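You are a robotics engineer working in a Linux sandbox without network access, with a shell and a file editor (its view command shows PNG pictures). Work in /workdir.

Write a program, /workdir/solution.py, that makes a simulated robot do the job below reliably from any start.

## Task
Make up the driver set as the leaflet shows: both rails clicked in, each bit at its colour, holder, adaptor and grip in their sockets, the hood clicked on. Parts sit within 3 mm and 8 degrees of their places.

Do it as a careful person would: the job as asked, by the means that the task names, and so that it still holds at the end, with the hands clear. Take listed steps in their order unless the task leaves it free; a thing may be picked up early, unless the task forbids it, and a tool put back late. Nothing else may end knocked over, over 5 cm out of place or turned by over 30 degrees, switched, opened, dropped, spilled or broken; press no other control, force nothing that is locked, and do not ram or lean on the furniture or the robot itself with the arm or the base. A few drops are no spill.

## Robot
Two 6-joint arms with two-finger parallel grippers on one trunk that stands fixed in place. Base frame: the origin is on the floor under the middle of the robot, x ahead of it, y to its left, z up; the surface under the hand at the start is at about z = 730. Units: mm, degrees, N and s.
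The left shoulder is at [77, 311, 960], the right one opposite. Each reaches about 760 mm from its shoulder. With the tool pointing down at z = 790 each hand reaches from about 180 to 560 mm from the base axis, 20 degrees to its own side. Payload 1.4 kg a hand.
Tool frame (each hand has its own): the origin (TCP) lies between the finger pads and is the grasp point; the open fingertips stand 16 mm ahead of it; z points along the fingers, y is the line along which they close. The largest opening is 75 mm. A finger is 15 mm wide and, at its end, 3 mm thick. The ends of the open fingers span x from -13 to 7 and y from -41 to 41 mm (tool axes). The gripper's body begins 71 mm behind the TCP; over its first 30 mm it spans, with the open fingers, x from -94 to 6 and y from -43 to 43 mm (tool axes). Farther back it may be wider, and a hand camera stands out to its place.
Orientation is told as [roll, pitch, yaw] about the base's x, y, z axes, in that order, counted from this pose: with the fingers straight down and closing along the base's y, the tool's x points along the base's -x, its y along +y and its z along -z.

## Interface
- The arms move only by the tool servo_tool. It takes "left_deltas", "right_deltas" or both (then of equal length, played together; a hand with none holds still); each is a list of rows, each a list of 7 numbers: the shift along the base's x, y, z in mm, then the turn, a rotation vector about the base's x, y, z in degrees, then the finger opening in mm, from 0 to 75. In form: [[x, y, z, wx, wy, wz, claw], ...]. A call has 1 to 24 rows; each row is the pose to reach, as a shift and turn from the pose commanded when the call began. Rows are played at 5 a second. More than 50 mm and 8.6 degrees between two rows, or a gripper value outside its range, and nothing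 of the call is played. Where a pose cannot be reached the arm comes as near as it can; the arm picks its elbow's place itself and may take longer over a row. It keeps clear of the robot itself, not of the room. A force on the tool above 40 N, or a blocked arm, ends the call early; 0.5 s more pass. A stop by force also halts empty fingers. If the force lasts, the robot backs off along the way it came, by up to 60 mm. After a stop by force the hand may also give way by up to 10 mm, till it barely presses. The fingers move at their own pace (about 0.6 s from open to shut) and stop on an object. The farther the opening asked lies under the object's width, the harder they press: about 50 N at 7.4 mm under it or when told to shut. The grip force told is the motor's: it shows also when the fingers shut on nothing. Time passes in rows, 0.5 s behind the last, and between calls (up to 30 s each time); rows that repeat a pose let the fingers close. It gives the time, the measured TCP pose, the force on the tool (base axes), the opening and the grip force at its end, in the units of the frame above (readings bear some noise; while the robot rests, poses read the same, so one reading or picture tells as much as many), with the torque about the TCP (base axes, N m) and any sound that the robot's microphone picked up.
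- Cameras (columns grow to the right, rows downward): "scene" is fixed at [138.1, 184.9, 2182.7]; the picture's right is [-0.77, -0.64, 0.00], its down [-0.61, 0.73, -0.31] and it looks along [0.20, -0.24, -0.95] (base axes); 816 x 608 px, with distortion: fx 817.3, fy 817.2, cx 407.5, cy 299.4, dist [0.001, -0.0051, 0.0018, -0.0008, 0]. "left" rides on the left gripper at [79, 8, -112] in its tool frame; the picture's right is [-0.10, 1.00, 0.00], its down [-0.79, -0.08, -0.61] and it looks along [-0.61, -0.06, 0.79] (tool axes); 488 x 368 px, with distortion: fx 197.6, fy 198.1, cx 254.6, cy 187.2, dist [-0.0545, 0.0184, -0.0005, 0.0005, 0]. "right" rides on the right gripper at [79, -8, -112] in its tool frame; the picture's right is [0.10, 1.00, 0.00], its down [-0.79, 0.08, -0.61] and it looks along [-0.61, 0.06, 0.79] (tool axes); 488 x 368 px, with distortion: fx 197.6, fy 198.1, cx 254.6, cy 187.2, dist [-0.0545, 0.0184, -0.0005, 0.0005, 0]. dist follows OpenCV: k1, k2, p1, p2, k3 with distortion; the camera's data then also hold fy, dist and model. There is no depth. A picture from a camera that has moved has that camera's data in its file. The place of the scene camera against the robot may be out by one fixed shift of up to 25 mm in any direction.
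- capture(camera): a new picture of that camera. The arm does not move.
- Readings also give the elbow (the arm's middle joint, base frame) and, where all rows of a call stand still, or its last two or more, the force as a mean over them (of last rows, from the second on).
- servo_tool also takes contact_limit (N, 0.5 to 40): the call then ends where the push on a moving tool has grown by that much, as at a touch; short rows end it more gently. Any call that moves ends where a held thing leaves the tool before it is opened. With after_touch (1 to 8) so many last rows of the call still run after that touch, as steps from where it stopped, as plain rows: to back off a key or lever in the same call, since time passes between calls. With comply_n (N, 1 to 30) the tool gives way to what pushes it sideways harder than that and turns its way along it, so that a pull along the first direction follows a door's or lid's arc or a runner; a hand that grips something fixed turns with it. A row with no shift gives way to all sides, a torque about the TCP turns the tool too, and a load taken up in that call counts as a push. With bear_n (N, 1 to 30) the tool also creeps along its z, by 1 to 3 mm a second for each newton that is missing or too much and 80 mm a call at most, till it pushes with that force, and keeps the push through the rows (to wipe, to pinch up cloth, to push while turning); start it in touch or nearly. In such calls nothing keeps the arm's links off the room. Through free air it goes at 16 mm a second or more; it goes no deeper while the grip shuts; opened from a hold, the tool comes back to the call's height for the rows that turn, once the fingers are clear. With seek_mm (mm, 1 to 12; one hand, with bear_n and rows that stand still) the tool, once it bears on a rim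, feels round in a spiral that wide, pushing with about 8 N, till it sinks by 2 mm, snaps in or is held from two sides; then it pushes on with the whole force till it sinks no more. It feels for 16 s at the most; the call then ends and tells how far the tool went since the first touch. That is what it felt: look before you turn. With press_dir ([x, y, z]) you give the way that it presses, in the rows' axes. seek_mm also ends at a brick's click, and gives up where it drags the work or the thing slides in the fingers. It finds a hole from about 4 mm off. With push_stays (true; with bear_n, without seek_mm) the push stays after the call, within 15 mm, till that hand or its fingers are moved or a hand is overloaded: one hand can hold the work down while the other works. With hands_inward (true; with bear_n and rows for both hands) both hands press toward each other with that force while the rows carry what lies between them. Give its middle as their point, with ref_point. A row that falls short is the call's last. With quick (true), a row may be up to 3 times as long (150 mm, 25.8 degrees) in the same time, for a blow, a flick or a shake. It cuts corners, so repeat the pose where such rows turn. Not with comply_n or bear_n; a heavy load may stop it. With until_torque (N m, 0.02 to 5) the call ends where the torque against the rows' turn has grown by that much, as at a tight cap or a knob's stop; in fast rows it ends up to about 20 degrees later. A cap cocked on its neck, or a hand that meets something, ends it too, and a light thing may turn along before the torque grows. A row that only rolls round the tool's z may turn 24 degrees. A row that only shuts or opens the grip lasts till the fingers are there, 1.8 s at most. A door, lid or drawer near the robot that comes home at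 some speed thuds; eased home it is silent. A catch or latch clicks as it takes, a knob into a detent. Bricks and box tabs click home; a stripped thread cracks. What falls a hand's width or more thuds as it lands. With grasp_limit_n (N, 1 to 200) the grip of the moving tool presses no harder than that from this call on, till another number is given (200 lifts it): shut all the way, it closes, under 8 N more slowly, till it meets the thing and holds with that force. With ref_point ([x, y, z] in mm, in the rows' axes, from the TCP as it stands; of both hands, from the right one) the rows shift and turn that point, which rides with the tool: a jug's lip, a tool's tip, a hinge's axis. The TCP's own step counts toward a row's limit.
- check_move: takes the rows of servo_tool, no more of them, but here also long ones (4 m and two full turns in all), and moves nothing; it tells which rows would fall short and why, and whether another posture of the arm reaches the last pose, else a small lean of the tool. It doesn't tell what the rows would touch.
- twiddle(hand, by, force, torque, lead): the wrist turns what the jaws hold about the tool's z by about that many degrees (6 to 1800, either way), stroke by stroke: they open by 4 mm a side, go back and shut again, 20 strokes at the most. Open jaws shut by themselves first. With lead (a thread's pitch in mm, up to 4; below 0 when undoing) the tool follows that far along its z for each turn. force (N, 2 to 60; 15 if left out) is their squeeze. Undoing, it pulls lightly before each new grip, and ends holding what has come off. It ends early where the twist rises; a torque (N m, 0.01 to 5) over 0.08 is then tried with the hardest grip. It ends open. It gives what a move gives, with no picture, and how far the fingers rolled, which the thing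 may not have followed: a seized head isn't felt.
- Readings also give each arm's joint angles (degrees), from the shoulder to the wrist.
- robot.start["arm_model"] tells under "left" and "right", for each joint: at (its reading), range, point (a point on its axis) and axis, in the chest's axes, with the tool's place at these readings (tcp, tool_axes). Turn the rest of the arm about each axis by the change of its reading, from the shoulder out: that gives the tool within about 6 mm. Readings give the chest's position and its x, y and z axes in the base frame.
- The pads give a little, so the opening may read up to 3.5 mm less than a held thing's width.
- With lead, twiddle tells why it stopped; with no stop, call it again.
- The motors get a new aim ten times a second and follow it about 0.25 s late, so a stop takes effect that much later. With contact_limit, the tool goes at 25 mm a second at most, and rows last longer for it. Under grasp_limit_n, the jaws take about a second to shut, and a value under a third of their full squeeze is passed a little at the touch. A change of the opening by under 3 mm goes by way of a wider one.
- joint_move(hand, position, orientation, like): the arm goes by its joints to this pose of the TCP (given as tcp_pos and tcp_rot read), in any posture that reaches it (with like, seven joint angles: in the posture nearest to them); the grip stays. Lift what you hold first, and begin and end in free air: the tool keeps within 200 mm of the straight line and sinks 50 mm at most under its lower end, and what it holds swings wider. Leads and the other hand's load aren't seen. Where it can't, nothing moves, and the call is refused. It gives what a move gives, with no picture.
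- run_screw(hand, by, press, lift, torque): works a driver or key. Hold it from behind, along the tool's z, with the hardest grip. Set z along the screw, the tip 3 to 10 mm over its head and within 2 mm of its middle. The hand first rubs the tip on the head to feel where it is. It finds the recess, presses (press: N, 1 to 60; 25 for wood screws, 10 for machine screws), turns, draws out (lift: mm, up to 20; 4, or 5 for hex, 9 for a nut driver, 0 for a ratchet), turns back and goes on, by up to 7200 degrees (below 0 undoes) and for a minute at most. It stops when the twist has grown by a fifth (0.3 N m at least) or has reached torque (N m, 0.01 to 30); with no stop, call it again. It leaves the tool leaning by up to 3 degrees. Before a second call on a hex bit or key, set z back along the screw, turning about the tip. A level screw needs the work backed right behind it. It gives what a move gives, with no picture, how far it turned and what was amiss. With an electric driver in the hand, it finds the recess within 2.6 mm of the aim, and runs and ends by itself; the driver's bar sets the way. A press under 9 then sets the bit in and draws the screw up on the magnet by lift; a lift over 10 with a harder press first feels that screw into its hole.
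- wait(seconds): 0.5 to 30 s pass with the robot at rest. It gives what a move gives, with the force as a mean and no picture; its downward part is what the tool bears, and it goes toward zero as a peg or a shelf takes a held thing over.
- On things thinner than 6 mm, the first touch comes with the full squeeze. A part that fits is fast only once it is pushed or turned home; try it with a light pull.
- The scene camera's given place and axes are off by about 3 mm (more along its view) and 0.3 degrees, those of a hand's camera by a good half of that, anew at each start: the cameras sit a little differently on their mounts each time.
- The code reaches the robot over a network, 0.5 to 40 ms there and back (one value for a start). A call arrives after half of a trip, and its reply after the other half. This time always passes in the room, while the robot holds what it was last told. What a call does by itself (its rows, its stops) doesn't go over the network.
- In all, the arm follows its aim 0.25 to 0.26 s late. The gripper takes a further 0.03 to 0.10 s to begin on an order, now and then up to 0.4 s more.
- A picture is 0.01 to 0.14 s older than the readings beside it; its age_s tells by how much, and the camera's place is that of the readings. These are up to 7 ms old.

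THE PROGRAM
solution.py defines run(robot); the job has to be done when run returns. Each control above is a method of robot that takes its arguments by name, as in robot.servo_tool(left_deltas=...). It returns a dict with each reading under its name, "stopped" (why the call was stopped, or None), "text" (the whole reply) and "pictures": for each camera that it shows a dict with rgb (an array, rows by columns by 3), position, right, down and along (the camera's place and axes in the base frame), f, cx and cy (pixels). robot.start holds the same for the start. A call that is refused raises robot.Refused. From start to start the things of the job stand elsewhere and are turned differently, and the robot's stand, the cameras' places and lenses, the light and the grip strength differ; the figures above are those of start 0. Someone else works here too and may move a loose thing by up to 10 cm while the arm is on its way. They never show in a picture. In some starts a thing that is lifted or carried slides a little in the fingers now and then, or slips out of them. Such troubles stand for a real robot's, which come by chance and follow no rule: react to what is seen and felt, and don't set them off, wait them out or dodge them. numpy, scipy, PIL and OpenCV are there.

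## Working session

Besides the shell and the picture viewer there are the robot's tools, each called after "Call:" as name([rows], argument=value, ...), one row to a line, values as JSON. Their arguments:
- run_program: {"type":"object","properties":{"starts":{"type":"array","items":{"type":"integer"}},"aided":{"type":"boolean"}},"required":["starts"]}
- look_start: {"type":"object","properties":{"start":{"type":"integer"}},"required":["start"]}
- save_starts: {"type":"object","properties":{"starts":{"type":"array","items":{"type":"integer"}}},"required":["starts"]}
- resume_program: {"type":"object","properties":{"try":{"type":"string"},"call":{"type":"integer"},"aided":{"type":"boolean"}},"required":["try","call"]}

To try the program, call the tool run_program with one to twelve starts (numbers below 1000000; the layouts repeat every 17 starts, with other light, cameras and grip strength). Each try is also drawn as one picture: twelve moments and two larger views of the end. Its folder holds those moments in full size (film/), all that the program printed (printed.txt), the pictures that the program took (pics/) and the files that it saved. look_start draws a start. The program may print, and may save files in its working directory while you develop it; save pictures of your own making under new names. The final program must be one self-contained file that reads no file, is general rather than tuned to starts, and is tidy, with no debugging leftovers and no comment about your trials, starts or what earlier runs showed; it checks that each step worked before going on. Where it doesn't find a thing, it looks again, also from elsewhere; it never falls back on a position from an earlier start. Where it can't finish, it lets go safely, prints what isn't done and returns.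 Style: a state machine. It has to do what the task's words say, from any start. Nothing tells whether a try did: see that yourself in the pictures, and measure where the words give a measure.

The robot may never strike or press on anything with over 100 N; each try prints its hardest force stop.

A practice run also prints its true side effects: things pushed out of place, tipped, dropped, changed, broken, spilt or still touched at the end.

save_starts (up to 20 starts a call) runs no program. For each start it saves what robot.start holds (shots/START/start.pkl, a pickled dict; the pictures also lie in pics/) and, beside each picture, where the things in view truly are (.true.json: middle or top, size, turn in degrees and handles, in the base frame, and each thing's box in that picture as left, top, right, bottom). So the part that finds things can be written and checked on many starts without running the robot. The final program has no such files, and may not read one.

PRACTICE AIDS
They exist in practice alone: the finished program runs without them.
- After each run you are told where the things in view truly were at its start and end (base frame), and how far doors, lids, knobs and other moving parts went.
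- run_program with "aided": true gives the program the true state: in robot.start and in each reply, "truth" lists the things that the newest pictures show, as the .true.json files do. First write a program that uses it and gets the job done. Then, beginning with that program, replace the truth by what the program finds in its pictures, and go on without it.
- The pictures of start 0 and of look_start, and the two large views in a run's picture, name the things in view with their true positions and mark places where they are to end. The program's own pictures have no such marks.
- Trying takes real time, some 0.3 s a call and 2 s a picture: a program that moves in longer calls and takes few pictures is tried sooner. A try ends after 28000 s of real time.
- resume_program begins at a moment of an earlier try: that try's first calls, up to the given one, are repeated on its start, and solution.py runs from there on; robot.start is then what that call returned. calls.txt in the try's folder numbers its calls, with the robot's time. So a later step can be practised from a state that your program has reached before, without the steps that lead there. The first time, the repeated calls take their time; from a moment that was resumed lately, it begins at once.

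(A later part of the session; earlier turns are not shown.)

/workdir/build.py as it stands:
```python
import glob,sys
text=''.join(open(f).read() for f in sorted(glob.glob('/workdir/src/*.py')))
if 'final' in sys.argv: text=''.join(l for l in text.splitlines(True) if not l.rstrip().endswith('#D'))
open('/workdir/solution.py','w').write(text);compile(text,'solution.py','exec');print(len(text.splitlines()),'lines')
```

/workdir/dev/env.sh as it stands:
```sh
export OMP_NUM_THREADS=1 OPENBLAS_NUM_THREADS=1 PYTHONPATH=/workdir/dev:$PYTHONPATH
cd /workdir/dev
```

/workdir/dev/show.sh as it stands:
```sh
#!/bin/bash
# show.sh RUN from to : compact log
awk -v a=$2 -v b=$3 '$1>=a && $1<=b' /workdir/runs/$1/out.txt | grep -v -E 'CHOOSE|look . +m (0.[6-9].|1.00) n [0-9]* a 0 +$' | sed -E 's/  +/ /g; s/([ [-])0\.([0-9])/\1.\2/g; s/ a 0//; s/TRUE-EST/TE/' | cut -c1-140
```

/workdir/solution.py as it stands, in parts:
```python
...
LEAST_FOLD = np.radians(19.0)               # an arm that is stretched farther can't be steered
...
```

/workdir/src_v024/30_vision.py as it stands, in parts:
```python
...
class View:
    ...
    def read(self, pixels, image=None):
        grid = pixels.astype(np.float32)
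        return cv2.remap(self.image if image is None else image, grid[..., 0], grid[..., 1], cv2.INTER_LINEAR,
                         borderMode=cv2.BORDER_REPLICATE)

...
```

Call:
run_program(starts=[0,9])

```text
start 0: the program ran to its end; ended at 1037 s after 711 calls; force stops 0; side effects: none; picture: runs/027_start0/film.png
truly, at the start (base frame, mm): red collar bit middle [560.0, 130.0, 765.0], turned -90.0 degrees; orange collar bit middle [500.0, 90.0, 765.0], turned -90.0 degrees; yellow collar bit middle [560.0, 50.0, 765.0], turned -90.0 degrees; green collar bit middle [500.0, 170.0, 765.0], turned -90.0 degrees; blue collar bit middle [500.0, 50.0, 765.0], turned -90.0 degrees; purple collar bit middle [560.0, 90.0, 765.0], turned -90.0 degrees; pink collar bit middle [500.0, 130.0, 765.0], turned -90.0 degrees; white collar bit middle [560.0, 170.0, 765.0], turned -90.0 degrees; silver bit holder middle [485.0, -365.0, 767.0], turned -90.0 degrees; gold socket adaptor middle [499.0, -265.0, 762.0], turned 141.0 degrees; stubby grip middle [502.0, -405.0, 765.0], turned -43.0 degrees; bit rail middle [679.0, -61.0, 747.0], turned 165.0 degrees; bit rail middle [694.0, -204.0, 747.0], turned 148.0 degrees; clear hood middle [657.0, -386.0, 770.0], turned -97.0 degrees; blue plug middle [508.0, 572.0, 736.0], turned -90.0 degrees; slip printer middle [675.0, 640.0, 794.0], turned -90.0 degrees
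truly, at the end (base frame, mm): red collar bit middle [526.0, -49.0, 773.0], turned -149.0 degrees; orange collar bit middle [526.0, -72.0, 773.0], turned -90.0 degrees; yellow collar bit middle [526.0, -94.0, 773.0], turned -30.0 degrees; green collar bit middle [526.0, -116.0, 773.0], turned -30.0 degrees; blue collar bit middle [526.0, -143.0, 773.0], turned -30.0 degrees; purple collar bit middle [526.0, -166.0, 773.0], turned -30.0 degrees; pink collar bit middle [526.0, -188.0, 773.0], turned -29.0 degrees; white collar bit middle [526.0, -210.0, 773.0], turned 84.0 degrees; silver bit holder middle [502.0, -69.0, 773.0], turned -150.0 degrees; gold socket adaptor middle [502.0, -130.0, 768.0], turned -162.0 degrees; stubby grip middle [503.0, -190.0, 771.0], turned 47.0 degrees; bit rail middle [526.0, -83.0, 753.0], turned -90.0 degrees; bit rail middle [526.0, -177.0, 753.0], turned -90.0 degrees; clear hood middle [514.0, -130.0, 776.0], turned -90.0 degrees; blue plug middle [508.0, 572.0, 736.0], turned -90.0 degrees; driver case middle [519.0, -130.0, 749.0], turned -90.0 degrees
The set is made up.

start 9: the program ran to its end; ended at 672 s after 461 calls; force stops 0; side effects: none; picture: runs/027_start9/film.png
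truly, at the start (base frame, mm): red collar bit middle [510.0, 230.0, 765.0], turned -90.0 degrees; orange collar bit middle [450.0, 190.0, 765.0], turned -90.0 degrees; yellow collar bit middle [510.0, 150.0, 765.0], turned -90.0 degrees; green collar bit middle [450.0, 270.0, 765.0], turned -90.0 degrees; blue collar bit middle [450.0, 150.0, 765.0], turned -90.0 degrees; purple collar bit middle [510.0, 190.0, 765.0], turned -90.0 degrees; pink collar bit middle [450.0, 230.0, 765.0], turned -90.0 degrees; white collar bit middle [510.0, 270.0, 765.0], turned -90.0 degrees; silver bit holder middle [435.0, -265.0, 767.0], turned -90.0 degrees; gold socket adaptor middle [414.0, -235.0, 762.0], turned 89.0 degrees; stubby grip middle [468.0, -409.0, 765.0], turned -9.0 degrees; bit rail middle [614.0, 68.0, 747.0], turned 159.0 degrees; bit rail middle [618.0, -46.0, 747.0], turned 7.0 degrees; clear hood middle [559.0, -312.0, 770.0], turned -70.0 degrees; driver case middle [470.0, -30.0, 749.0], turned -90.0 degrees; driver set board middle [510.0, -30.0, 742.0], turned -90.0 degrees
truly, at the end (base frame, mm): red collar bit middle [476.0, 51.0, 773.0], turned -90.0 degrees; orange collar bit middle [476.0, 29.0, 773.0], turned -90.0 degrees; yellow collar bit middle [476.0, 7.0, 773.0], turned -90.0 degrees; green collar bit middle [476.0, -15.0, 773.0], turned -90.0 degrees; blue collar bit middle [476.0, -43.0, 773.0], turned -91.0 degrees; purple collar bit middle [476.0, -66.0, 773.0], turned 148.0 degrees; pink collar bit middle [476.0, -88.0, 773.0], turned 150.0 degrees; white collar bit middle [476.0, -110.0, 773.0], turned -151.0 degrees; silver bit holder middle [452.0, 31.0, 773.0], turned -31.0 degrees; gold socket adaptor middle [452.0, -29.0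, 768.0], turned 145.0 degrees; stubby grip middle [452.0, -90.0, 771.0], turned 58.0 degrees; bit rail middle [476.0, -77.0, 753.0], turned 90.0 degrees; bit rail middle [476.0, 17.0, 753.0], turned 90.0 degrees; clear hood middle [464.0, -30.0, 776.0], turned 90.0 degrees; blue plug middle [458.0, 672.0, 736.0], turned -90.0 degrees
The set is made up.
```

View /workdir/runs/027_start0/film.png

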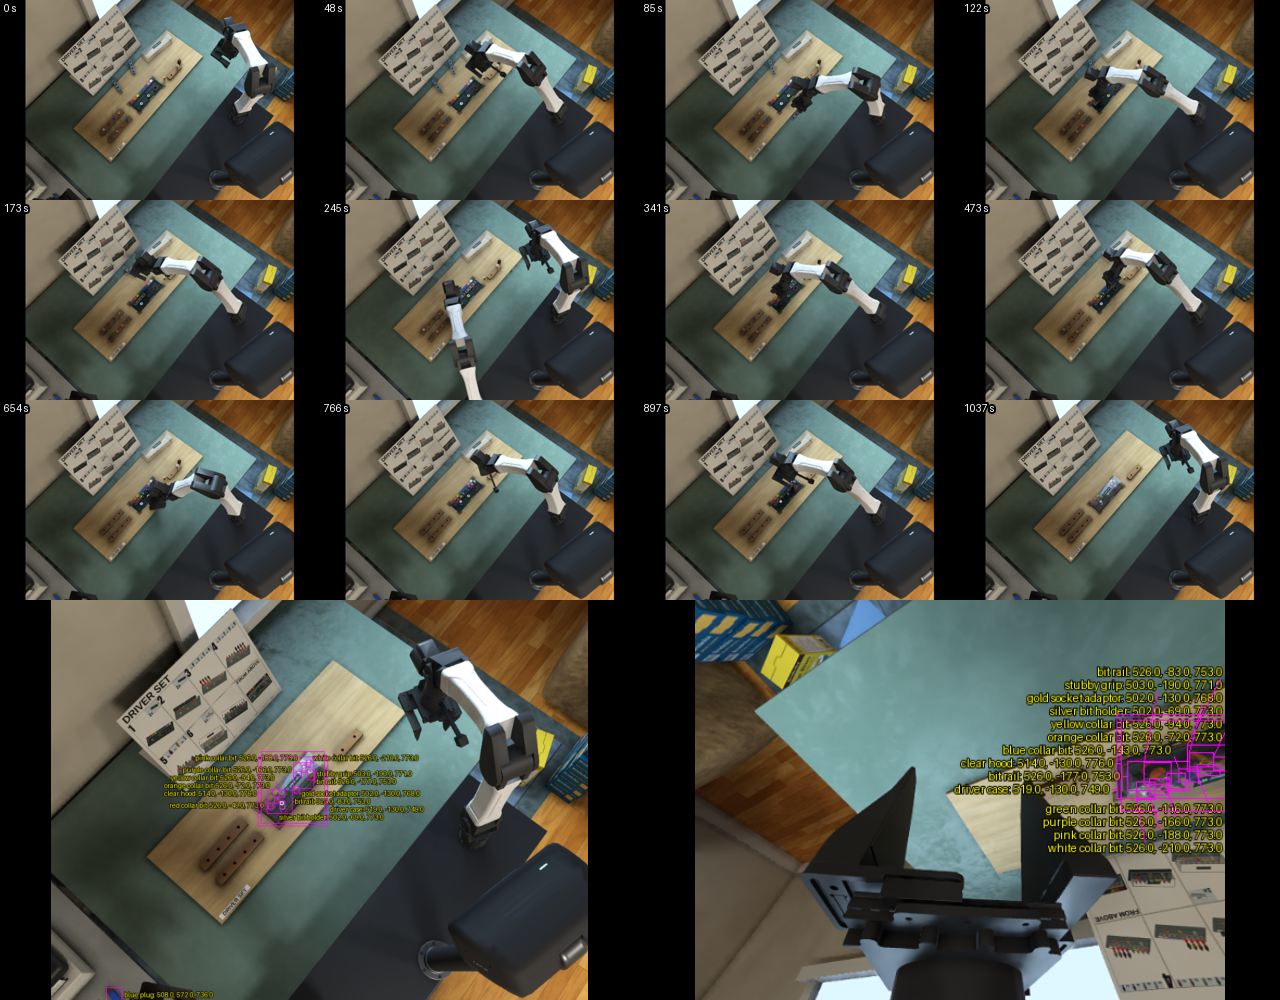

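```bash
cd /workdir; cp solution.py final_v027.py; cp -r src src_v027; cat runs/027_start0/printed.txt; ls runs/027_start0; python3 build.py
```

```text
The set is made up.
calls.txt
film
film.png
pics
printed.txt
solution.py
2437 lines
```

Call:
run_program(starts=[0,21,22,24,25,46,30,65,32,31], aided=true)

```text
start 0: the program ran to its end; ended at 956 s after 617 calls; force stops 0; side effects: none; picture: runs/028_start0/film.png
truly, at the start (base frame, mm): red collar bit middle [560.0, 130.0, 765.0], turned -90.0 degrees; orange collar bit middle [500.0, 90.0, 765.0], turned -90.0 degrees; yellow collar bit middle [560.0, 50.0, 765.0], turned -90.0 degrees; green collar bit middle [500.0, 170.0, 765.0], turned -90.0 degrees; blue collar bit middle [500.0, 50.0, 765.0], turned -90.0 degrees; purple collar bit middle [560.0, 90.0, 765.0], turned -90.0 degrees; pink collar bit middle [500.0, 130.0, 765.0], turned -90.0 degrees; white collar bit middle [560.0, 170.0, 765.0], turned -90.0 degrees; silver bit holder middle [485.0, -365.0, 767.0], turned -90.0 degrees; gold socket adaptor middle [499.0, -265.0, 762.0], turned 141.0 degrees; stubby grip middle [502.0, -405.0, 765.0], turned -43.0 degrees; bit rail middle [679.0, -61.0, 747.0], turned 165.0 degrees; bit rail middle [694.0, -204.0, 747.0], turned 148.0 degrees; clear hood middle [657.0, -386.0, 770.0], turned -97.0 degrees; blue plug middle [508.0, 572.0, 736.0], turned -90.0 degrees; slip printer middle [675.0, 640.0, 794.0], turned -90.0 degrees
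truly, at the end (base frame, mm): red collar bit middle [526.0, -51.0, 773.0], turned -151.0 degrees; orange collar bit middle [526.0, -73.0, 773.0], turned -90.0 degrees; yellow collar bit middle [527.0, -95.0, 773.0], turned -30.0 degrees; green collar bit middle [526.0, -117.0, 773.0], turned -149.0 degrees; blue collar bit middle [526.0, -145.0, 773.0], turned -27.0 degrees; purple collar bit middle [526.0, -167.0, 773.0], turned -30.0 degrees; pink collar bit middle [526.0, -189.0, 773.0], turned -30.0 degrees; white collar bit middle [526.0, -211.0, 773.0], turned -29.0 degrees; silver bit holder middle [502.0, -71.0, 773.0], turned -91.0 degrees; gold socket adaptor middle [502.0, -131.0, 768.0], turned -150.0 degrees; stubby grip middle [503.0, -191.0, 771.0], turned 47.0 degrees; bit rail middle [526.0, -84.0, 753.0], turned -90.0 degrees; bit rail middle [526.0, -178.0, 753.0], turned -90.0 degrees; clear hood middle [663.0, -388.0, 770.0], turned -96.0 degrees; blue plug middle [508.0, 572.0, 736.0], turned -90.0 degrees; driver case middle [519.0, -131.0, 749.0], turned -90.0 degrees
Not in place: hood

start 21: the program ran to its end; ended at 802 s after 551 calls; force stops 0; side effects: none; picture: runs/028_start21/film.png
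truly, at the start (base frame, mm): red collar bit middle [510.0, 180.0, 765.0], turned -90.0 degrees; orange collar bit middle [450.0, 140.0, 765.0], turned -90.0 degrees; yellow collar bit middle [510.0, 100.0, 765.0], turned -90.0 degrees; green collar bit middle [450.0, 220.0, 765.0], turned -90.0 degrees; blue collar bit middle [450.0, 100.0, 765.0], turned -90.0 degrees; purple collar bit middle [510.0, 140.0, 765.0], turned -90.0 degrees; pink collar bit middle [450.0, 180.0, 765.0], turned -90.0 degrees; white collar bit middle [510.0, 220.0, 765.0], turned -90.0 degrees; silver bit holder middle [435.0, -315.0, 767.0], turned -90.0 degrees; gold socket adaptor middle [405.0, -264.0, 762.0], turned -170.0 degrees; stubby grip middle [365.0, -507.0, 740.0], turned 1.0 degrees; bit rail middle [570.0, -20.0, 747.0], turned -90.0 degrees; bit rail middle [639.0, -223.0, 747.0], turned 40.0 degrees; clear hood middle [503.0, -445.0, 770.0], turned 83.0 degrees; driver case middle [470.0, -80.0, 749.0], turned -90.0 degrees; driver set board middle [510.0, -80.0, 742.0], turned -90.0 degrees
truly, at the end (base frame, mm): red collar bit middle [476.0, 1.0, 773.0], turned 151.0 degrees; orange collar bit middle [476.0, -22.0, 773.0], turned -89.0 degrees; yellow collar bit middle [476.0, -44.0, 773.0], turned -89.0 degrees; green collar bit middle [476.0, -66.0, 773.0], turned -90.0 degrees; blue collar bit middle [476.0, -94.0, 773.0], turned -89.0 degrees; purple collar bit middle [476.0, -116.0, 773.0], turned -29.0 degrees; pink collar bit middle [476.0, -138.0, 773.0], turned -30.0 degrees; white collar bit middle [476.0, -160.0, 773.0], turned -149.0 degrees; silver bit holder middle [452.0, -20.0, 773.0], turned -30.0 degrees; gold socket adaptor middle [452.0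, -80.0, 768.0], turned -93.0 degrees; stubby grip middle [452.0, -140.0, 771.0], turned 4.0 degrees; bit rail middle [476.0, -33.0, 753.0], turned -90.0 degrees; bit rail middle [476.0, -127.0, 753.0], turned 90.0 degrees; clear hood middle [464.0, -80.0, 776.0], turned -90.0 degrees; driver case middle [469.0, -80.0, 749.0], turned -90.0 degrees
The set is made up.

start 22: the program ran to its end; ended at 1272 s after 906 calls; force stops 0; side effects: none; picture: runs/028_start22/film.png
truly, at the start (base frame, mm): red collar bit middle [560.0, 180.0, 765.0], turned -90.0 degrees; orange collar bit middle [500.0, 140.0, 765.0], turned -90.0 degrees; yellow collar bit middle [560.0, 100.0, 765.0], turned -90.0 degrees; green collar bit middle [500.0, 220.0, 765.0], turned -90.0 degrees; blue collar bit middle [500.0, 100.0, 765.0], turned -90.0 degrees; purple collar bit middle [560.0, 140.0, 765.0], turned -90.0 degrees; pink collar bit middle [500.0, 180.0, 765.0], turned -90.0 degrees; white collar bit middle [560.0, 220.0, 765.0], turned -90.0 degrees; silver bit holder middle [485.0, -315.0, 767.0], turned -90.0 degrees; gold socket adaptor middle [386.0, -280.0, 752.0], turned 68.0 degrees; stubby grip middle [440.0, -424.0, 765.0], turned -9.0 degrees; bit rail middle [674.0, -15.0, 747.0], turned 30.0 degrees; bit rail middle [667.0, -236.0, 747.0], turned -88.0 degrees; clear hood middle [576.0, -318.0, 770.0], turned -105.0 degrees; blue plug middle [508.0, 622.0, 736.0], turned -90.0 degrees; driver case middle [520.0, -80.0, 749.0], turned -90.0 degrees
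truly, at the end (base frame, mm): red collar bit middle [526.0, -1.0, 773.0], turned -37.0 degrees; orange collar bit middle [526.0, -23.0, 773.0], turned -90.0 degrees; yellow collar bit middle [526.0, -45.0, 773.0], turned -90.0 degrees; green collar bit middle [526.0, -67.0, 773.0], turned -149.0 degrees; blue collar bit middle [526.0, -95.0, 773.0], turned -90.0 degrees; purple collar bit middle [526.0, -117.0, 773.0], turned -150.0 degrees; pink collar bit middle [526.0, -139.0, 773.0], turned -150.0 degrees; white collar bit middle [526.0, -161.0, 773.0], turned 91.0 degrees; silver bit holder middle [502.0, -21.0, 773.0], turned -30.0 degrees; gold socket adaptor middle [502.0, -81.0, 768.0], turned 81.0 degrees; stubby grip middle [502.0, -141.0, 771.0], turned 17.0 degrees; bit rail middle [526.0, -34.0, 753.0], turned 90.0 degrees; bit rail middle [526.0, -128.0, 753.0], turned 90.0 degrees; clear hood middle [514.0, -81.0, 776.0], turned -90.0 degrees; blue plug middle [508.0, 622.0, 736.0], turned -90.0 degrees
The set is made up.

start 24: the program ran to its end; ended at 883 s after 593 calls; force stops 0; side effects: none; picture: runs/028_start24/film.png
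truly, at the start (base frame, mm): red collar bit middle [510.0, 280.0, 765.0], turned -90.0 degrees; orange collar bit middle [450.0, 240.0, 765.0], turned -90.0 degrees; yellow collar bit middle [510.0, 200.0, 765.0], turned -90.0 degrees; green collar bit middle [450.0, 320.0, 765.0], turned -90.0 degrees; blue collar bit middle [450.0, 200.0, 765.0], turned -90.0 degrees; purple collar bit middle [510.0, 240.0, 765.0], turned -90.0 degrees; pink collar bit middle [450.0, 280.0, 765.0], turned -90.0 degrees; white collar bit middle [510.0, 320.0, 765.0], turned -90.0 degrees; silver bit holder middle [435.0, -215.0, 767.0], turned -90.0 degrees; gold socket adaptor middle [413.0, -173.0, 762.0], turned -117.0 degrees; stubby grip middle [437.0, -410.0, 740.0], turned -2.0 degrees; bit rail middle [644.0, 75.0, 747.0], turned 66.0 degrees; bit rail middle [620.0, -106.0, 747.0], turned 58.0 degrees; clear hood middle [587.0, -283.0, 770.0], turned -46.0 degrees; driver case middle [470.0, 20.0, 749.0], turned -90.0 degrees; driver set board middle [510.0, 20.0, 742.0], turned -90.0 degrees
truly, at the end (base frame, mm): red collar bit middle [476.0, 100.0, 773.0], turned 91.0 degrees; orange collar bit middle [476.0, 78.0, 773.0], turned 90.0 degrees; yellow collar bit middle [477.0, 56.0, 773.0], turned 90.0 degrees; green collar bit middle [476.0, 34.0, 773.0], turned -91.0 degrees; blue collar bit middle [476.0, 6.0, 773.0], turned -90.0 degrees; purple collar bit middle [477.0, -16.0, 773.0], turned 90.0 degrees; pink collar bit middle [476.0, -38.0, 773.0], turned 151.0 degrees; white collar bit middle [476.0, -60.0, 773.0], turned 149.0 degrees; silver bit holder middle [452.0, 79.0, 773.0], turned -30.0 degrees; gold socket adaptor middle [452.0, 20.0, 768.0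], turned 137.0 degrees; stubby grip middle [453.0, -40.0, 771.0], turned -80.0 degrees; bit rail middle [476.0, 67.0, 753.0], turned 90.0 degrees; bit rail middle [476.0, -27.0, 753.0], turned 90.0 degrees; clear hood middle [464.0, 20.0, 776.0], turned 90.0 degrees; blue plug middle [458.0, 722.0, 736.0], turned -90.0 degrees
The set is made up.

start 25: the program ran to its end; ended at 809 s after 522 calls; force stops 0; side effects: none; picture: runs/028_start25/film.png
truly, at the start (base frame, mm): red collar bit middle [510.0, 180.0, 765.0], turned -90.0 degrees; orange collar bit middle [450.0, 140.0, 765.0], turned -90.0 degrees; yellow collar bit middle [510.0, 100.0, 765.0], turned -90.0 degrees; green collar bit middle [450.0, 220.0, 765.0], turned -90.0 degrees; blue collar bit middle [450.0, 100.0, 765.0], turned -90.0 degrees; purple collar bit middle [510.0, 140.0, 765.0], turned -90.0 degrees; pink collar bit middle [450.0, 180.0, 765.0], turned -90.0 degrees; white collar bit middle [510.0, 220.0, 765.0], turned -90.0 degrees; silver bit holder middle [435.0, -315.0, 767.0], turned -90.0 degrees; gold socket adaptor middle [457.0, -231.0, 762.0], turned -36.0 degrees; stubby grip middle [379.0, -408.0, 765.0], turned 50.0 degrees; bit rail middle [673.0, -21.0, 738.0], turned -92.0 degrees; bit rail middle [605.0, -118.0, 747.0], turned -56.0 degrees; clear hood middle [530.0, -335.0, 770.0], turned -90.0 degrees; driver case middle [470.0, -80.0, 749.0], turned -90.0 degrees; blue plug middle [458.0, 622.0, 736.0], turned -90.0 degrees
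truly, at the end (base frame, mm): red collar bit middle [476.0, 0.0, 773.0], turned 148.0 degrees; orange collar bit middle [476.0, -21.0, 773.0], turned -91.0 degrees; yellow collar bit middle [476.0, -43.0, 773.0], turned -92.0 degrees; green collar bit middle [476.0, -65.0, 773.0], turned -91.0 degrees; blue collar bit middle [476.0, -94.0, 773.0], turned -89.0 degrees; purple collar bit middle [476.0, -116.0, 773.0], turned -90.0 degrees; pink collar bit middle [476.0, -138.0, 773.0], turned -90.0 degrees; white collar bit middle [476.0, -160.0, 773.0], turned -30.0 degrees; silver bit holder middle [452.0, -19.0, 773.0], turned -31.0 degrees; gold socket adaptor middle [452.0, -80.0, 768.0], turned 24.0 degrees; stubby grip middle [453.0, -140.0, 771.0], turned 138.0 degrees; bit rail middle [476.0, -127.0, 753.0], turned -90.0 degrees; bit rail middle [476.0, -33.0, 753.0], turned 90.0 degrees; clear hood middle [464.0, -80.0, 776.0], turned 90.0 degrees; blue plug middle [458.0, 622.0, 736.0], turned -90.0 degrees
The set is made up.

start 46: the program ran to its end; ended at 790 s after 516 calls; force stops 0; side effects: none; picture: runs/028_start46/film.png
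truly, at the start (base frame, mm): red collar bit middle [560.0, 280.0, 765.0], turned -90.0 degrees; orange collar bit middle [500.0, 240.0, 765.0], turned -90.0 degrees; yellow collar bit middle [560.0, 200.0, 765.0], turned -90.0 degrees; green collar bit middle [500.0, 320.0, 765.0], turned -90.0 degrees; blue collar bit middle [500.0, 200.0, 765.0], turned -90.0 degrees; purple collar bit middle [560.0, 240.0, 765.0], turned -90.0 degrees; pink collar bit middle [500.0, 280.0, 765.0], turned -90.0 degrees; white collar bit middle [560.0, 320.0, 765.0], turned -90.0 degrees; silver bit holder middle [485.0, -215.0, 767.0], turned -90.0 degrees; gold socket adaptor middle [463.0, -152.0, 762.0], turned 39.0 degrees; stubby grip middle [535.0, -356.0, 765.0], turned -14.0 degrees; bit rail middle [689.0, 104.0, 747.0], turned -113.0 degrees; bit rail middle [686.0, -68.0, 747.0], turned 32.0 degrees; clear hood middle [637.0, -237.0, 770.0], turned 179.0 degrees; blue plug middle [508.0, 722.0, 736.0], turned -90.0 degrees
truly, at the end (base frame, mm): red collar bit middle [527.0, 100.0, 773.0], turned 150.0 degrees; orange collar bit middle [527.0, 79.0, 773.0], turned -90.0 degrees; yellow collar bit middle [527.0, 57.0, 773.0], turned -89.0 degrees; green collar bit middle [527.0, 35.0, 773.0], turned -89.0 degrees; blue collar bit middle [527.0, 7.0, 773.0], turned -89.0 degrees; purple collar bit middle [527.0, -15.0, 773.0], turned 150.0 degrees; pink collar bit middle [528.0, -38.0, 773.0], turned -89.0 degrees; white collar bit middle [528.0, -60.0, 773.0], turned -149.0 degrees; silver bit holder middle [502.0, 80.0, 773.0], turned -28.0 degrees; gold socket adaptor middle [503.0, 20.0, 768.0], turned -31.0 degrees; stubby grip middle [504.0, -40.0,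 771.0], turned -4.0 degrees; bit rail middle [527.0, 67.0, 753.0], turned 91.0 degrees; bit rail middle [527.0, -27.0, 753.0], turned 91.0 degrees; clear hood middle [515.0, 20.0, 776.0], turned -89.0 degrees; blue plug middle [508.0, 722.0, 736.0], turned -90.0 degrees
The set is made up.

start 30: the program ran to its end; ended at 721 s after 488 calls; force stops 0; side effects: none; picture: runs/028_start30/film.png
truly, at the start (base frame, mm): red collar bit middle [510.0, 180.0, 765.0], turned -90.0 degrees; orange collar bit middle [450.0, 140.0, 765.0], turned -90.0 degrees; yellow collar bit middle [510.0, 100.0, 765.0], turned -90.0 degrees; green collar bit middle [450.0, 220.0, 765.0], turned -90.0 degrees; blue collar bit middle [450.0, 100.0, 765.0], turned -90.0 degrees; purple collar bit middle [510.0, 140.0, 765.0], turned -90.0 degrees; pink collar bit middle [450.0, 180.0, 765.0], turned -90.0 degrees; white collar bit middle [510.0, 220.0, 765.0], turned -90.0 degrees; silver bit holder middle [435.0, -315.0, 767.0], turned -90.0 degrees; gold socket adaptor middle [472.0, -270.0, 762.0], turned 19.0 degrees; stubby grip middle [348.0, -383.0, 755.0], turned 115.0 degrees; bit rail middle [578.0, 41.0, 747.0], turned -84.0 degrees; bit rail middle [589.0, -127.0, 747.0], turned -54.0 degrees; clear hood middle [542.0, -310.0, 770.0], turned 80.0 degrees; blue plug middle [458.0, 622.0, 736.0], turned -90.0 degrees; driver case middle [470.0, -80.0, 749.0], turned -90.0 degrees
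truly, at the end (base frame, mm): red collar bit middle [476.0, 1.0, 773.0], turned -29.0 degrees; orange collar bit middle [477.0, -22.0, 773.0], turned -90.0 degrees; yellow collar bit middle [476.0, -44.0, 773.0], turned -90.0 degrees; green collar bit middle [476.0, -65.0, 773.0], turned -152.0 degrees; blue collar bit middle [476.0, -94.0, 773.0], turned -87.0 degrees; purple collar bit middle [476.0, -116.0, 773.0], turned -29.0 degrees; pink collar bit middle [476.0, -138.0, 773.0], turned -90.0 degrees; white collar bit middle [476.0, -160.0, 773.0], turned -150.0 degrees; silver bit holder middle [452.0, -19.0, 773.0], turned -31.0 degrees; gold socket adaptor middle [452.0, -80.0, 768.0], turned 78.0 degrees; stubby grip middle [453.0, -140.0, 771.0], turned -158.0 degrees; bit rail middle [476.0, -127.0, 753.0], turned -90.0 degrees; bit rail middle [476.0, -33.0, 753.0], turned 90.0 degrees; clear hood middle [464.0, -80.0, 776.0], turned 90.0 degrees; blue plug middle [458.0, 622.0, 736.0], turned -90.0 degrees; driver case middle [469.0, -80.0, 749.0], turned -90.0 degrees
The set is made up.

start 65: the program ran to its end; ended at 850 s after 563 calls; force stops 0; side effects: none; picture: runs/028_start65/film.png
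truly, at the start (base frame, mm): red collar bit middle [560.0, 130.0, 765.0], turned -90.0 degrees; orange collar bit middle [500.0, 90.0, 765.0], turned -90.0 degrees; yellow collar bit middle [560.0, 50.0, 765.0], turned -90.0 degrees; green collar bit middle [500.0, 170.0, 765.0], turned -90.0 degrees; blue collar bit middle [500.0, 50.0, 765.0], turned -90.0 degrees; purple collar bit middle [560.0, 90.0, 765.0], turned -90.0 degrees; pink collar bit middle [500.0, 130.0, 765.0], turned -90.0 degrees; white collar bit middle [560.0, 170.0, 765.0], turned -90.0 degrees; silver bit holder middle [485.0, -365.0, 767.0], turned -90.0 degrees; gold socket adaptor middle [469.0, -262.0, 762.0], turned -38.0 degrees; stubby grip middle [478.0, -485.0, 765.0], turned -172.0 degrees; bit rail middle [728.0, -113.0, 738.0], turned -99.0 degrees; bit rail middle [591.0, -157.0, 747.0], turned -91.0 degrees; clear hood middle [609.0, -332.0, 770.0], turned -14.0 degrees; driver case middle [520.0, -130.0, 749.0], turned -90.0 degrees; driver set board middle [560.0, -130.0, 742.0], turned -90.0 degrees
truly, at the end (base frame, mm): red collar bit middle [526.0, -50.0, 773.0], turned -150.0 degrees; orange collar bit middle [526.0, -72.0, 773.0], turned -29.0 degrees; yellow collar bit middle [526.0, -94.0, 773.0], turned -30.0 degrees; green collar bit middle [526.0, -116.0, 773.0], turned -29.0 degrees; blue collar bit middle [526.0, -144.0, 773.0], turned -90.0 degrees; purple collar bit middle [526.0, -166.0, 773.0], turned -88.0 degrees; pink collar bit middle [526.0, -188.0, 773.0], turned -90.0 degrees; white collar bit middle [526.0, -210.0, 773.0], turned 150.0 degrees; silver bit holder middle [502.0, -70.0, 773.0], turned -152.0 degrees; gold socket adaptor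 middle [502.0, -130.0, 768.0], turned 32.0 degrees; stubby grip middle [502.0, -190.0, 771.0], turned -102.0 degrees; bit rail middle [526.0, -177.0, 753.0], turned -90.0 degrees; bit rail middle [526.0, -83.0, 753.0], turned -90.0 degrees; clear hood middle [514.0, -130.0, 776.0], turned 90.0 degrees; blue plug middle [508.0, 572.0, 736.0], turned -90.0 degrees; driver case middle [519.0, -130.0, 749.0], turned -90.0 degrees
The set is made up.

start 32: the program ran to its end; ended at 1032 s after 612 calls; force stops 0; side effects: none; picture: runs/028_start32/film.png
truly, at the start (base frame, mm): red collar bit middle [510.0, 130.0, 765.0], turned -90.0 degrees; orange collar bit middle [450.0, 90.0, 765.0], turned -90.0 degrees; yellow collar bit middle [510.0, 50.0, 765.0], turned -90.0 degrees; green collar bit middle [450.0, 170.0, 765.0], turned -90.0 degrees; blue collar bit middle [450.0, 50.0, 765.0], turned -90.0 degrees; purple collar bit middle [510.0, 90.0, 765.0], turned -90.0 degrees; pink collar bit middle [450.0, 130.0, 765.0], turned -90.0 degrees; white collar bit middle [510.0, 170.0, 765.0], turned -90.0 degrees; silver bit holder middle [435.0, -365.0, 767.0], turned -90.0 degrees; gold socket adaptor middle [477.0, -288.0, 762.0], turned -147.0 degrees; stubby grip middle [390.0, -457.0, 765.0], turned 102.0 degrees; bit rail middle [643.0, -64.0, 747.0], turned -132.0 degrees; bit rail middle [663.0, -157.0, 743.0], turned 104.0 degrees; clear hood middle [596.0, -366.0, 770.0], turned 66.0 degrees; driver case middle [470.0, -130.0, 749.0], turned -90.0 degrees; blue plug middle [458.0, 572.0, 736.0], turned -90.0 degrees
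truly, at the end (base frame, mm): red collar bit middle [476.0, -49.0, 773.0], turned -30.0 degrees; orange collar bit middle [476.0, -71.0, 773.0], turned -88.0 degrees; yellow collar bit middle [477.0, -93.0, 773.0], turned -29.0 degrees; green collar bit middle [477.0, -115.0, 773.0], turned -28.0 degrees; blue collar bit middle [476.0, -143.0, 773.0], turned -28.0 degrees; purple collar bit middle [476.0, -165.0, 773.0], turned -29.0 degrees; pink collar bit middle [476.0, -188.0, 773.0], turned -30.0 degrees; white collar bit middle [701.0, -244.0, 736.0], turned 175.0 degrees; silver bit holder middle [435.0, -365.0, 767.0], turned -90.0 degrees; gold socket adaptor middle [477.0, -288.0, 762.0], turned -147.0 degrees; stubby grip middle [390.0, -457.0, 765.0], turned 102.0 degrees; bit rail middle [476.0, -82.0, 753.0], turned -90.0 degrees; bit rail middle [476.0, -176.0, 753.0], turned -90.0 degrees; clear hood middle [596.0, -366.0, 770.0], turned 66.0 degrees; blue plug middle [458.0, 572.0, 736.0], turned -90.0 degrees; driver case middle [469.0, -129.0, 749.0], turned -90.0 degrees
Not in place: white bit, holder, adaptor, grip, hood

start 31: the program ran to its end; ended at 763 s after 510 calls; force stops 0; side effects: none; picture: runs/028_start31/film.png
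truly, at the start (base frame, mm): red collar bit middle [560.0, 130.0, 765.0], turned -90.0 degrees; orange collar bit middle [500.0, 90.0, 765.0], turned -90.0 degrees; yellow collar bit middle [560.0, 50.0, 765.0], turned -90.0 degrees; green collar bit middle [500.0, 170.0, 765.0], turned -90.0 degrees; blue collar bit middle [500.0, 50.0, 765.0], turned -90.0 degrees; purple collar bit middle [560.0, 90.0, 765.0], turned -90.0 degrees; pink collar bit middle [500.0, 130.0, 765.0], turned -90.0 degrees; white collar bit middle [560.0, 170.0, 765.0], turned -90.0 degrees; silver bit holder middle [485.0, -365.0, 767.0], turned -90.0 degrees; gold socket adaptor middle [469.0, -262.0, 762.0], turned -38.0 degrees; stubby grip middle [478.0, -485.0, 765.0], turned -172.0 degrees; bit rail middle [728.0, -113.0, 738.0], turned -99.0 degrees; bit rail middle [591.0, -157.0, 747.0], turned -91.0 degrees; clear hood middle [609.0, -332.0, 770.0], turned -14.0 degrees; blue plug middle [508.0, 572.0, 736.0], turned -90.0 degrees
truly, at the end (base frame, mm): red collar bit middle [526.0, -49.0, 773.0], turned -150.0 degrees; orange collar bit middle [526.0, -72.0, 773.0], turned -30.0 degrees; yellow collar bit middle [526.0, -94.0, 773.0], turned -31.0 degrees; green collar bit middle [526.0, -116.0, 773.0], turned -31.0 degrees; blue collar bit middle [526.0, -144.0, 773.0], turned -90.0 degrees; purple collar bit middle [526.0, -166.0, 773.0], turned -90.0 degrees; pink collar bit middle [526.0, -188.0, 773.0], turned -90.0 degrees; white collar bit middle [526.0, -210.0, 773.0], turned -89.0 degrees; silver bit holder middle [502.0, -70.0, 773.0], turned -152.0 degrees; gold socket adaptor middle [502.0, -130.0, 768.0], turned 33.0 degrees; stubby grip middle [502.0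, -190.0, 771.0], turned -122.0 degrees; bit rail middle [526.0, -83.0, 753.0], turned -90.0 degrees; bit rail middle [526.0, -177.0, 753.0], turned -90.0 degrees; clear hood middle [514.0, -130.0, 776.0], turned 90.0 degrees; blue plug middle [508.0, 572.0, 736.0], turned -90.0 degrees; driver case middle [519.0, -130.0, 749.0], turned -90.0 degrees
The set is made up.
```

```bash
. /workdir/dev/env.sh; cat > sm.py <<'EOF'
import sys,glob,re,collections
for d in sorted(glob.glob('/workdir/runs/%s_start*'%sys.argv[1])):
    L=open(d+'/out.txt').read().splitlines();ev=[];cur='';per=collections.OrderedDict();last=0
    for l in L:
        w=l.split()
        if len(w)<2: continue
        n=int(w[0])
        if w[1].isupper() and w[1] not in('SETBACK','END'):
            per[cur]=per.get(cur,0)+n-last;last=n
            if w[1] not in ('CHOOSE',): cur=w[2][:4]
            if w[1] in('FIND','BACK_OFF','SET_DOWN','DRAW_IN','INSPECT','EXAMINE'): ev.append('%d:%s.%s'%(n,w[1][:4],w[2][:3]))
        elif w[1]=='SETBACK': ev.append('%d:!%s'%(n,' '.join(w[2:])[:34]))
        elif w[1] in('slid','doubt'): ev.append('%d:%s.%s'%(n,w[1],w[2][:3]))
        elif 'LOST' in l: ev.append('%d:LOST'%n)
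    out=[]
    for e in ev:
        k=e.split(':',1)[1]
        if out and out[-1][1]==k: out[-1][2]+=1
        else: out.append([e,k,1])
    print(d.split('_')[-1],L[-1],'|',' '.join('%s%d'%(k,v) for k,v in per.items() if k));print('   ',' '.join(e+('*%d'%c if c>1 else '') for e,k,c in out))
EOF
python3 sm.py 028
```

```text
start0 617 END cpu 110 real 1501 | None24 yell35 adap65 rail138 red42 oran39 gree32 blue25 purp31 pink28 whit57 hold26 grip26 hood48
    24:FIND.yel 34:doubt.ada 34:FIND.ada 72:doubt.rai 88:slid.rai 91:SET_.rai 100:doubt.rai 109:SET_.rai 120:doubt.rai*2 175:SET_.rai 185:doubt.rai 297:slid.yel 449:slid.whi 449:SET_.whi 568:INSP.hoo 576:doubt.hoo 591:!stopped in row 5 (right hand): the 593:!stopped in row 1 (right hand): the 599:doubt.hoo 599:FIND.hoo*4 610:doubt.hoo 610:FIND.hoo 614:doubt.hoo*2
start21 551 END cpu 94 real 1343 | None23 gree37 grip84 rail58 red26 oran26 yell25 blue41 purp23 pink50 whit46 hold28 adap46 hood36
    23:FIND.gre 30:FIND.gri 54:doubt.hol 61:doubt.rai 73:slid.rai 94:doubt.rai 128:slid.red 275:slid.pur 478:SET_.gri 513:INSP.hoo 522:doubt.hoo
start22 906 END cpu 135 real 2295 | None23 rail100 adap58 red43 oran39 yell30 gree26 blue34 purp28 pink35 whit50 hold29 grip24 hood385
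    23:FIND.rai 36:FIND.ada 56:doubt.rai*3 84:FIND.rai 90:doubt.rai 106:slid.rai 110:SET_.rai 121:doubt.rai 151:slid.red 195:slid.ora 208:BACK.ora 211:slid.ora 262:slid.gre 386:slid.whi 389:SET_.whi 519:INSP.hoo 525:doubt.hoo*2 538:!stopped in row 12 (right hand): th 540:!the jaws are empty 541:FIND.hoo 545:doubt.hoo 590:BACK.hoo*4 716:!the part did not get over its plac 754:BACK.hoo*2 812:!the part did not get over its plac*2 850:SET_.hoo 867:doubt.hoo
start24 593 END cpu 95 real 1477 | None23 rail118 red26 oran23 yell25 gree30 blue41 purp47 pink30 whit35 hold33 adap63 grip54 hood43
    25:doubt.rai 35:!the jaws hold the rail by its edge 37:DRAW.rai 42:doubt.rai*4 101:slid.rai*2 103:SET_.rai 112:doubt.rai 152:slid.red 268:BACK.blu 299:SET_.pur 458:BACK.ada*2 509:SET_.gri 548:INSP.hoo 558:doubt.hoo
start25 522 END cpu 114 real 1377 | None23 rail155 red29 oran21 yell27 gree33 blue27 purp24 pink29 whit47 hold24 adap27 grip21 hood33
    23:FIND.rai 27:doubt.rai 39:slid.rai 43:SET_.rai 52:doubt.rai*2 92:SET_.rai 111:doubt.rai 124:SET_.rai 136:doubt.rai 145:SET_.rai 155:doubt.rai 192:slid.red 219:slid.ora 408:INSP.whi 417:doubt.ada 439:FIND.ada 448:slid.ada*3 487:INSP.hoo 493:doubt.hoo*2
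start30 488 END cpu 79 real 1198 | None23 grip53 rail100 red27 oran22 yell22 gree24 blue30 purp35 pink35 whit26 hold28 adap31 hood30
    23:FIND.gri 53:doubt.rai 78:SET_.rai 88:doubt.rai*2 260:slid.blu 291:slid.pur 322:slid.pin 456:INSP.hoo 462:doubt.hoo*2
start31 510 END cpu 96 real 1290 | None23 rail140 red23 oran23 yell23 gree34 blue28 purp24 pink21 whit62 hold29 adap20 grip21 hood37
    23:EXAM.rai 25:doubt.hoo 27:doubt.rai*2 48:slid.rai 50:SET_.rai 61:doubt.rai 71:SET_.rai 82:doubt.rai*2 126:slid.rai 128:SET_.rai 137:doubt.rai 350:SET_.whi 368:slid.whi 383:BACK.whi 471:INSP.hoo 477:doubt.hoo*2
start32 612 END cpu 232 real 1743 | None23 rail127 red34 oran28 yell20 gree22 blue32 purp26 pink26 whit273
    25:doubt.rai*2 42:FIND.rai 46:doubt.hoo 66:EXAM.rai 68:doubt.rai*4 80:!the jaws are empty 82:FIND.rai 86:doubt.rai 97:slid.rai 101:SET_.rai 102:!stopped in row 8 (right hand): the 104:!the jaws are empty 106:FIND.rai 110:doubt.rai 117:SET_.rai 128:doubt.hoo 130:doubt.rai 241:slid.gre 267:slid.blu 350:slid.whi 370:BACK.whi*8 476:!the part does not go in 482:SET_.whi 497:slid.whi 499:SET_.whi 507:FIND.whi 522:SET_.whi 531:FIND.whi 541:slid.whi 565:doubt.ada 565:INSP.whi 571:FIND.whi*5
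start46 516 END cpu 90 real 1294 | None23 grip45 rail124 hood54 red33 oran24 yell23 gree28 blue27 purp32 pink25 whit26 hold27 adap23
    23:FIND.gri 36:doubt.hoo 42:DRAW.rai 46:doubt.rai*3 78:SET_.rai 79:!stopped in row 11 (left hand): the 81:!the jaws are empty 83:FIND.rai 87:doubt.rai*2 119:doubt.hoo 132:SET_.rai 142:FIND.hoo 146:doubt.rai 179:slid.red 370:slid.whi 462:INSP.hoo 472:doubt.hoo
start65 563 END cpu 107 real 1412 | None23 adap40 rail146 hood42 red29 oran26 yell21 gree28 blue30 purp30 pink28 whit50 hold43 grip25
    23:FIND.ada 37:EXAM.rai 39:doubt.hoo 41:doubt.rai*2 41:FIND.rai 43:FIND.hoo 47:doubt.rai 60:SET_.rai 70:doubt.rai*2 114:slid.rai 116:SET_.rai 133:doubt.rai 141:SET_.rai 151:doubt.rai 388:SET_.whi 414:slid.whi 437:slid.hol 452:BACK.hol 521:INSP.hoo 527:doubt.hoo*2 538:slid.hoo
```

```bash
. /workdir/dev/env.sh; ./show.sh 028_start0 568 620; grep -n "SETBACK" ../runs/028_start0/out.txt
```

```text
568 check grip [1.02 .67 -.35 .29] 101.00 .83
568 INSPECT hood right
570 check red bit [.88 -.71 -.00 .39] 19.30 .81
570 check orange bit [1.5 -.41 .02 .77] 25.70 .86
570 check yellow bit [1.37 -.42 .38 .86] 26.70 .83
570 check green bit [.76 -.33 .59 -.19] 26.60 .90
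570 check blue bit [.97 .20 -.27 .16] 30.40 .90
570 check purple bit [1.28 -.12 .06 .78] 33.60 .81
570 check pink bit [1.50 -.23 -.37 .13] 43.00 .60
570 check white bit [1.8 -.26 -.17 .15] 37.60 .44
570 check holder [1.42 -.43 .23 .53] 31.40 .84
570 check adaptor [1.8 .95 .16 -.83] 35.30 .48
570 check grip [1.18 .23 -.08 .76] 146.00 .58
572 check red bit [-.09 .18 .16 1.23] 13.90 .74
572 check orange bit [1.45 -.11 -.34 .33] 19.00 .97
572 check yellow bit [1.5 .31 .04 .17] 24.60 .69
572 check green bit [1.23 -.17 -.02 -.27] 19.80 .91
572 check blue bit [.90 .19 -.07 -.10] 25.20 .81
572 check purple bit [1.14 .40 .02 -.23] 24.20 .91
572 check pink bit [1.30 .01 -.00 -.12] 20.00 .68
572 check white bit [1.5 .03 -.29 -.06] 28.40 .67
572 check holder [1.32 -.76 -.26 .96] 28.30 .57
572 check adaptor [1.9 -.12 .14 -.40] 22.90 .74
572 check grip [1.10 .17 -.35 .55] 124.00 .84
574 check red bit [1.09 -.10 .25 -.05] 20.50 .82
574 check orange bit [1.6 -.19 -.10 .22] 26.50 .84
574 check yellow bit [1.6 -.11 -.55 1.18] 23.60 .95
574 check green bit [1.34 -.44 .20 .73] 26.10 .82
574 check blue bit [1.18 .14 .01 -.10] 24.90 .82
574 check purple bit [1.33 -.52 .05 .81] 21.50 .66
574 check pink bit [1.5 .08 .47 -.05] 15.20 .80
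574 check white bit [1.14 .31 -.55 .22] 20.50 .82
574 check holder [.95 -.13 -.30 -1.6] 30.20 .36
574 check adaptor [1.49 -.72 -.08 1.21] 21.80 .75
574 check grip [.68 .06 .06 1.31] 106.00 .53
574 APPROACH hood right
574 pick right l19 t21 False [7.7]
576 doubt hood 206.00 .93
576 found hood [137.1 -256.4 30.0] [-.00 -.00 1.00] .97 .94 False False
576 GRASP hood right
578 align [2.2 -2.4 -2.5 .04 .17 -.23] 2.89
585 trimmed [.15 -.01 -.78 .26 .18 -.07]
586 align [3.9 -.66 -1.07 1.02 .73 .31] 2.90
589 trimmed [.25 .12 -.38 .41 .39 -.06]
590 look r m .57 n 66 
590 align [.44 .08 -.92 1.6 1.6 -1.13] .92
590 trimmed [.31 .06 -.64 .39 .40 -.17]
591 SETBACK stopped in row 5 (right hand): the held thing left the tool; the commanded pose is now the measured one
591 RECOVER hood right
593 SETBACK stopped in row 1 (right hand): the held thing left the tool; the commanded pose is now the measured one
593 RECOVER hood right
596 APPROACH hood right
596 pick right l19 t20 False [.35]
599 doubt hood 193.00 .94
599 found hood [143.6 -258.0 30.0] [-.00 -.01 1.00] 1.31 .94 False False
599 APPROACH hood right
599 FIND hood right
599 SURVEY hood right
601 found hood [143.6 -257.7 30.2] [-.00 -.00 1.00] 1.47 .86 False False
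601 APPROACH hood right
601 FIND hood right
601 SURVEY hood right
603 found hood [143.9 -258.0 30.1] [-.00 -.01 1.00] .96 .89 False False
603 APPROACH hood right
603 FIND hood right
603 SURVEY hood right
605 found hood [144.0 -258.0 30.2] [-.00 -.00 1.00] 1.46 .87 False False
605 APPROACH hood right
605 FIND hood right
605 SURVEY hood right
607 found hood [143.6 -257.0 30.2] [-.00 -.00 1.00] .88 .90 False False
607 APPROACH hood right
607 pick right l19 t20 False [.27]
610 doubt hood 190.00 .92
610 found hood [143.5 -257.8 30.3] [-.00 -.01 1.00] 1.27 .92 False False
610 APPROACH hood right
610 FIND hood right
610 SURVEY hood right
612 found hood [143.5 -257.7 30.3] [-.00 -.00 1.00] 1.47 .87 False False
612 APPROACH hood right
612 pick right l19 t20 False [.19]
614 doubt hood 190.00 .92
614 found hood [143.5 -257.6 30.3] [-.00 -.01 1.00] 1.24 .92 False False
614 APPROACH hood right
614 pick right l19 t20 False [.06]
616 doubt hood 194.00 .92
616 found hood [143.5 -257.9 30.3] [-.00 -.01 1.00] 1.30 .93 False False
616 FINISH hood right
617 END cpu 110 real 1501
652:591 SETBACK stopped in row 5 (right hand): the held thing left the tool; the commanded pose is now the measured one
654:593 SETBACK stopped in row 1 (right hand): the held thing left the tool; the commanded pose is now the measured one
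```

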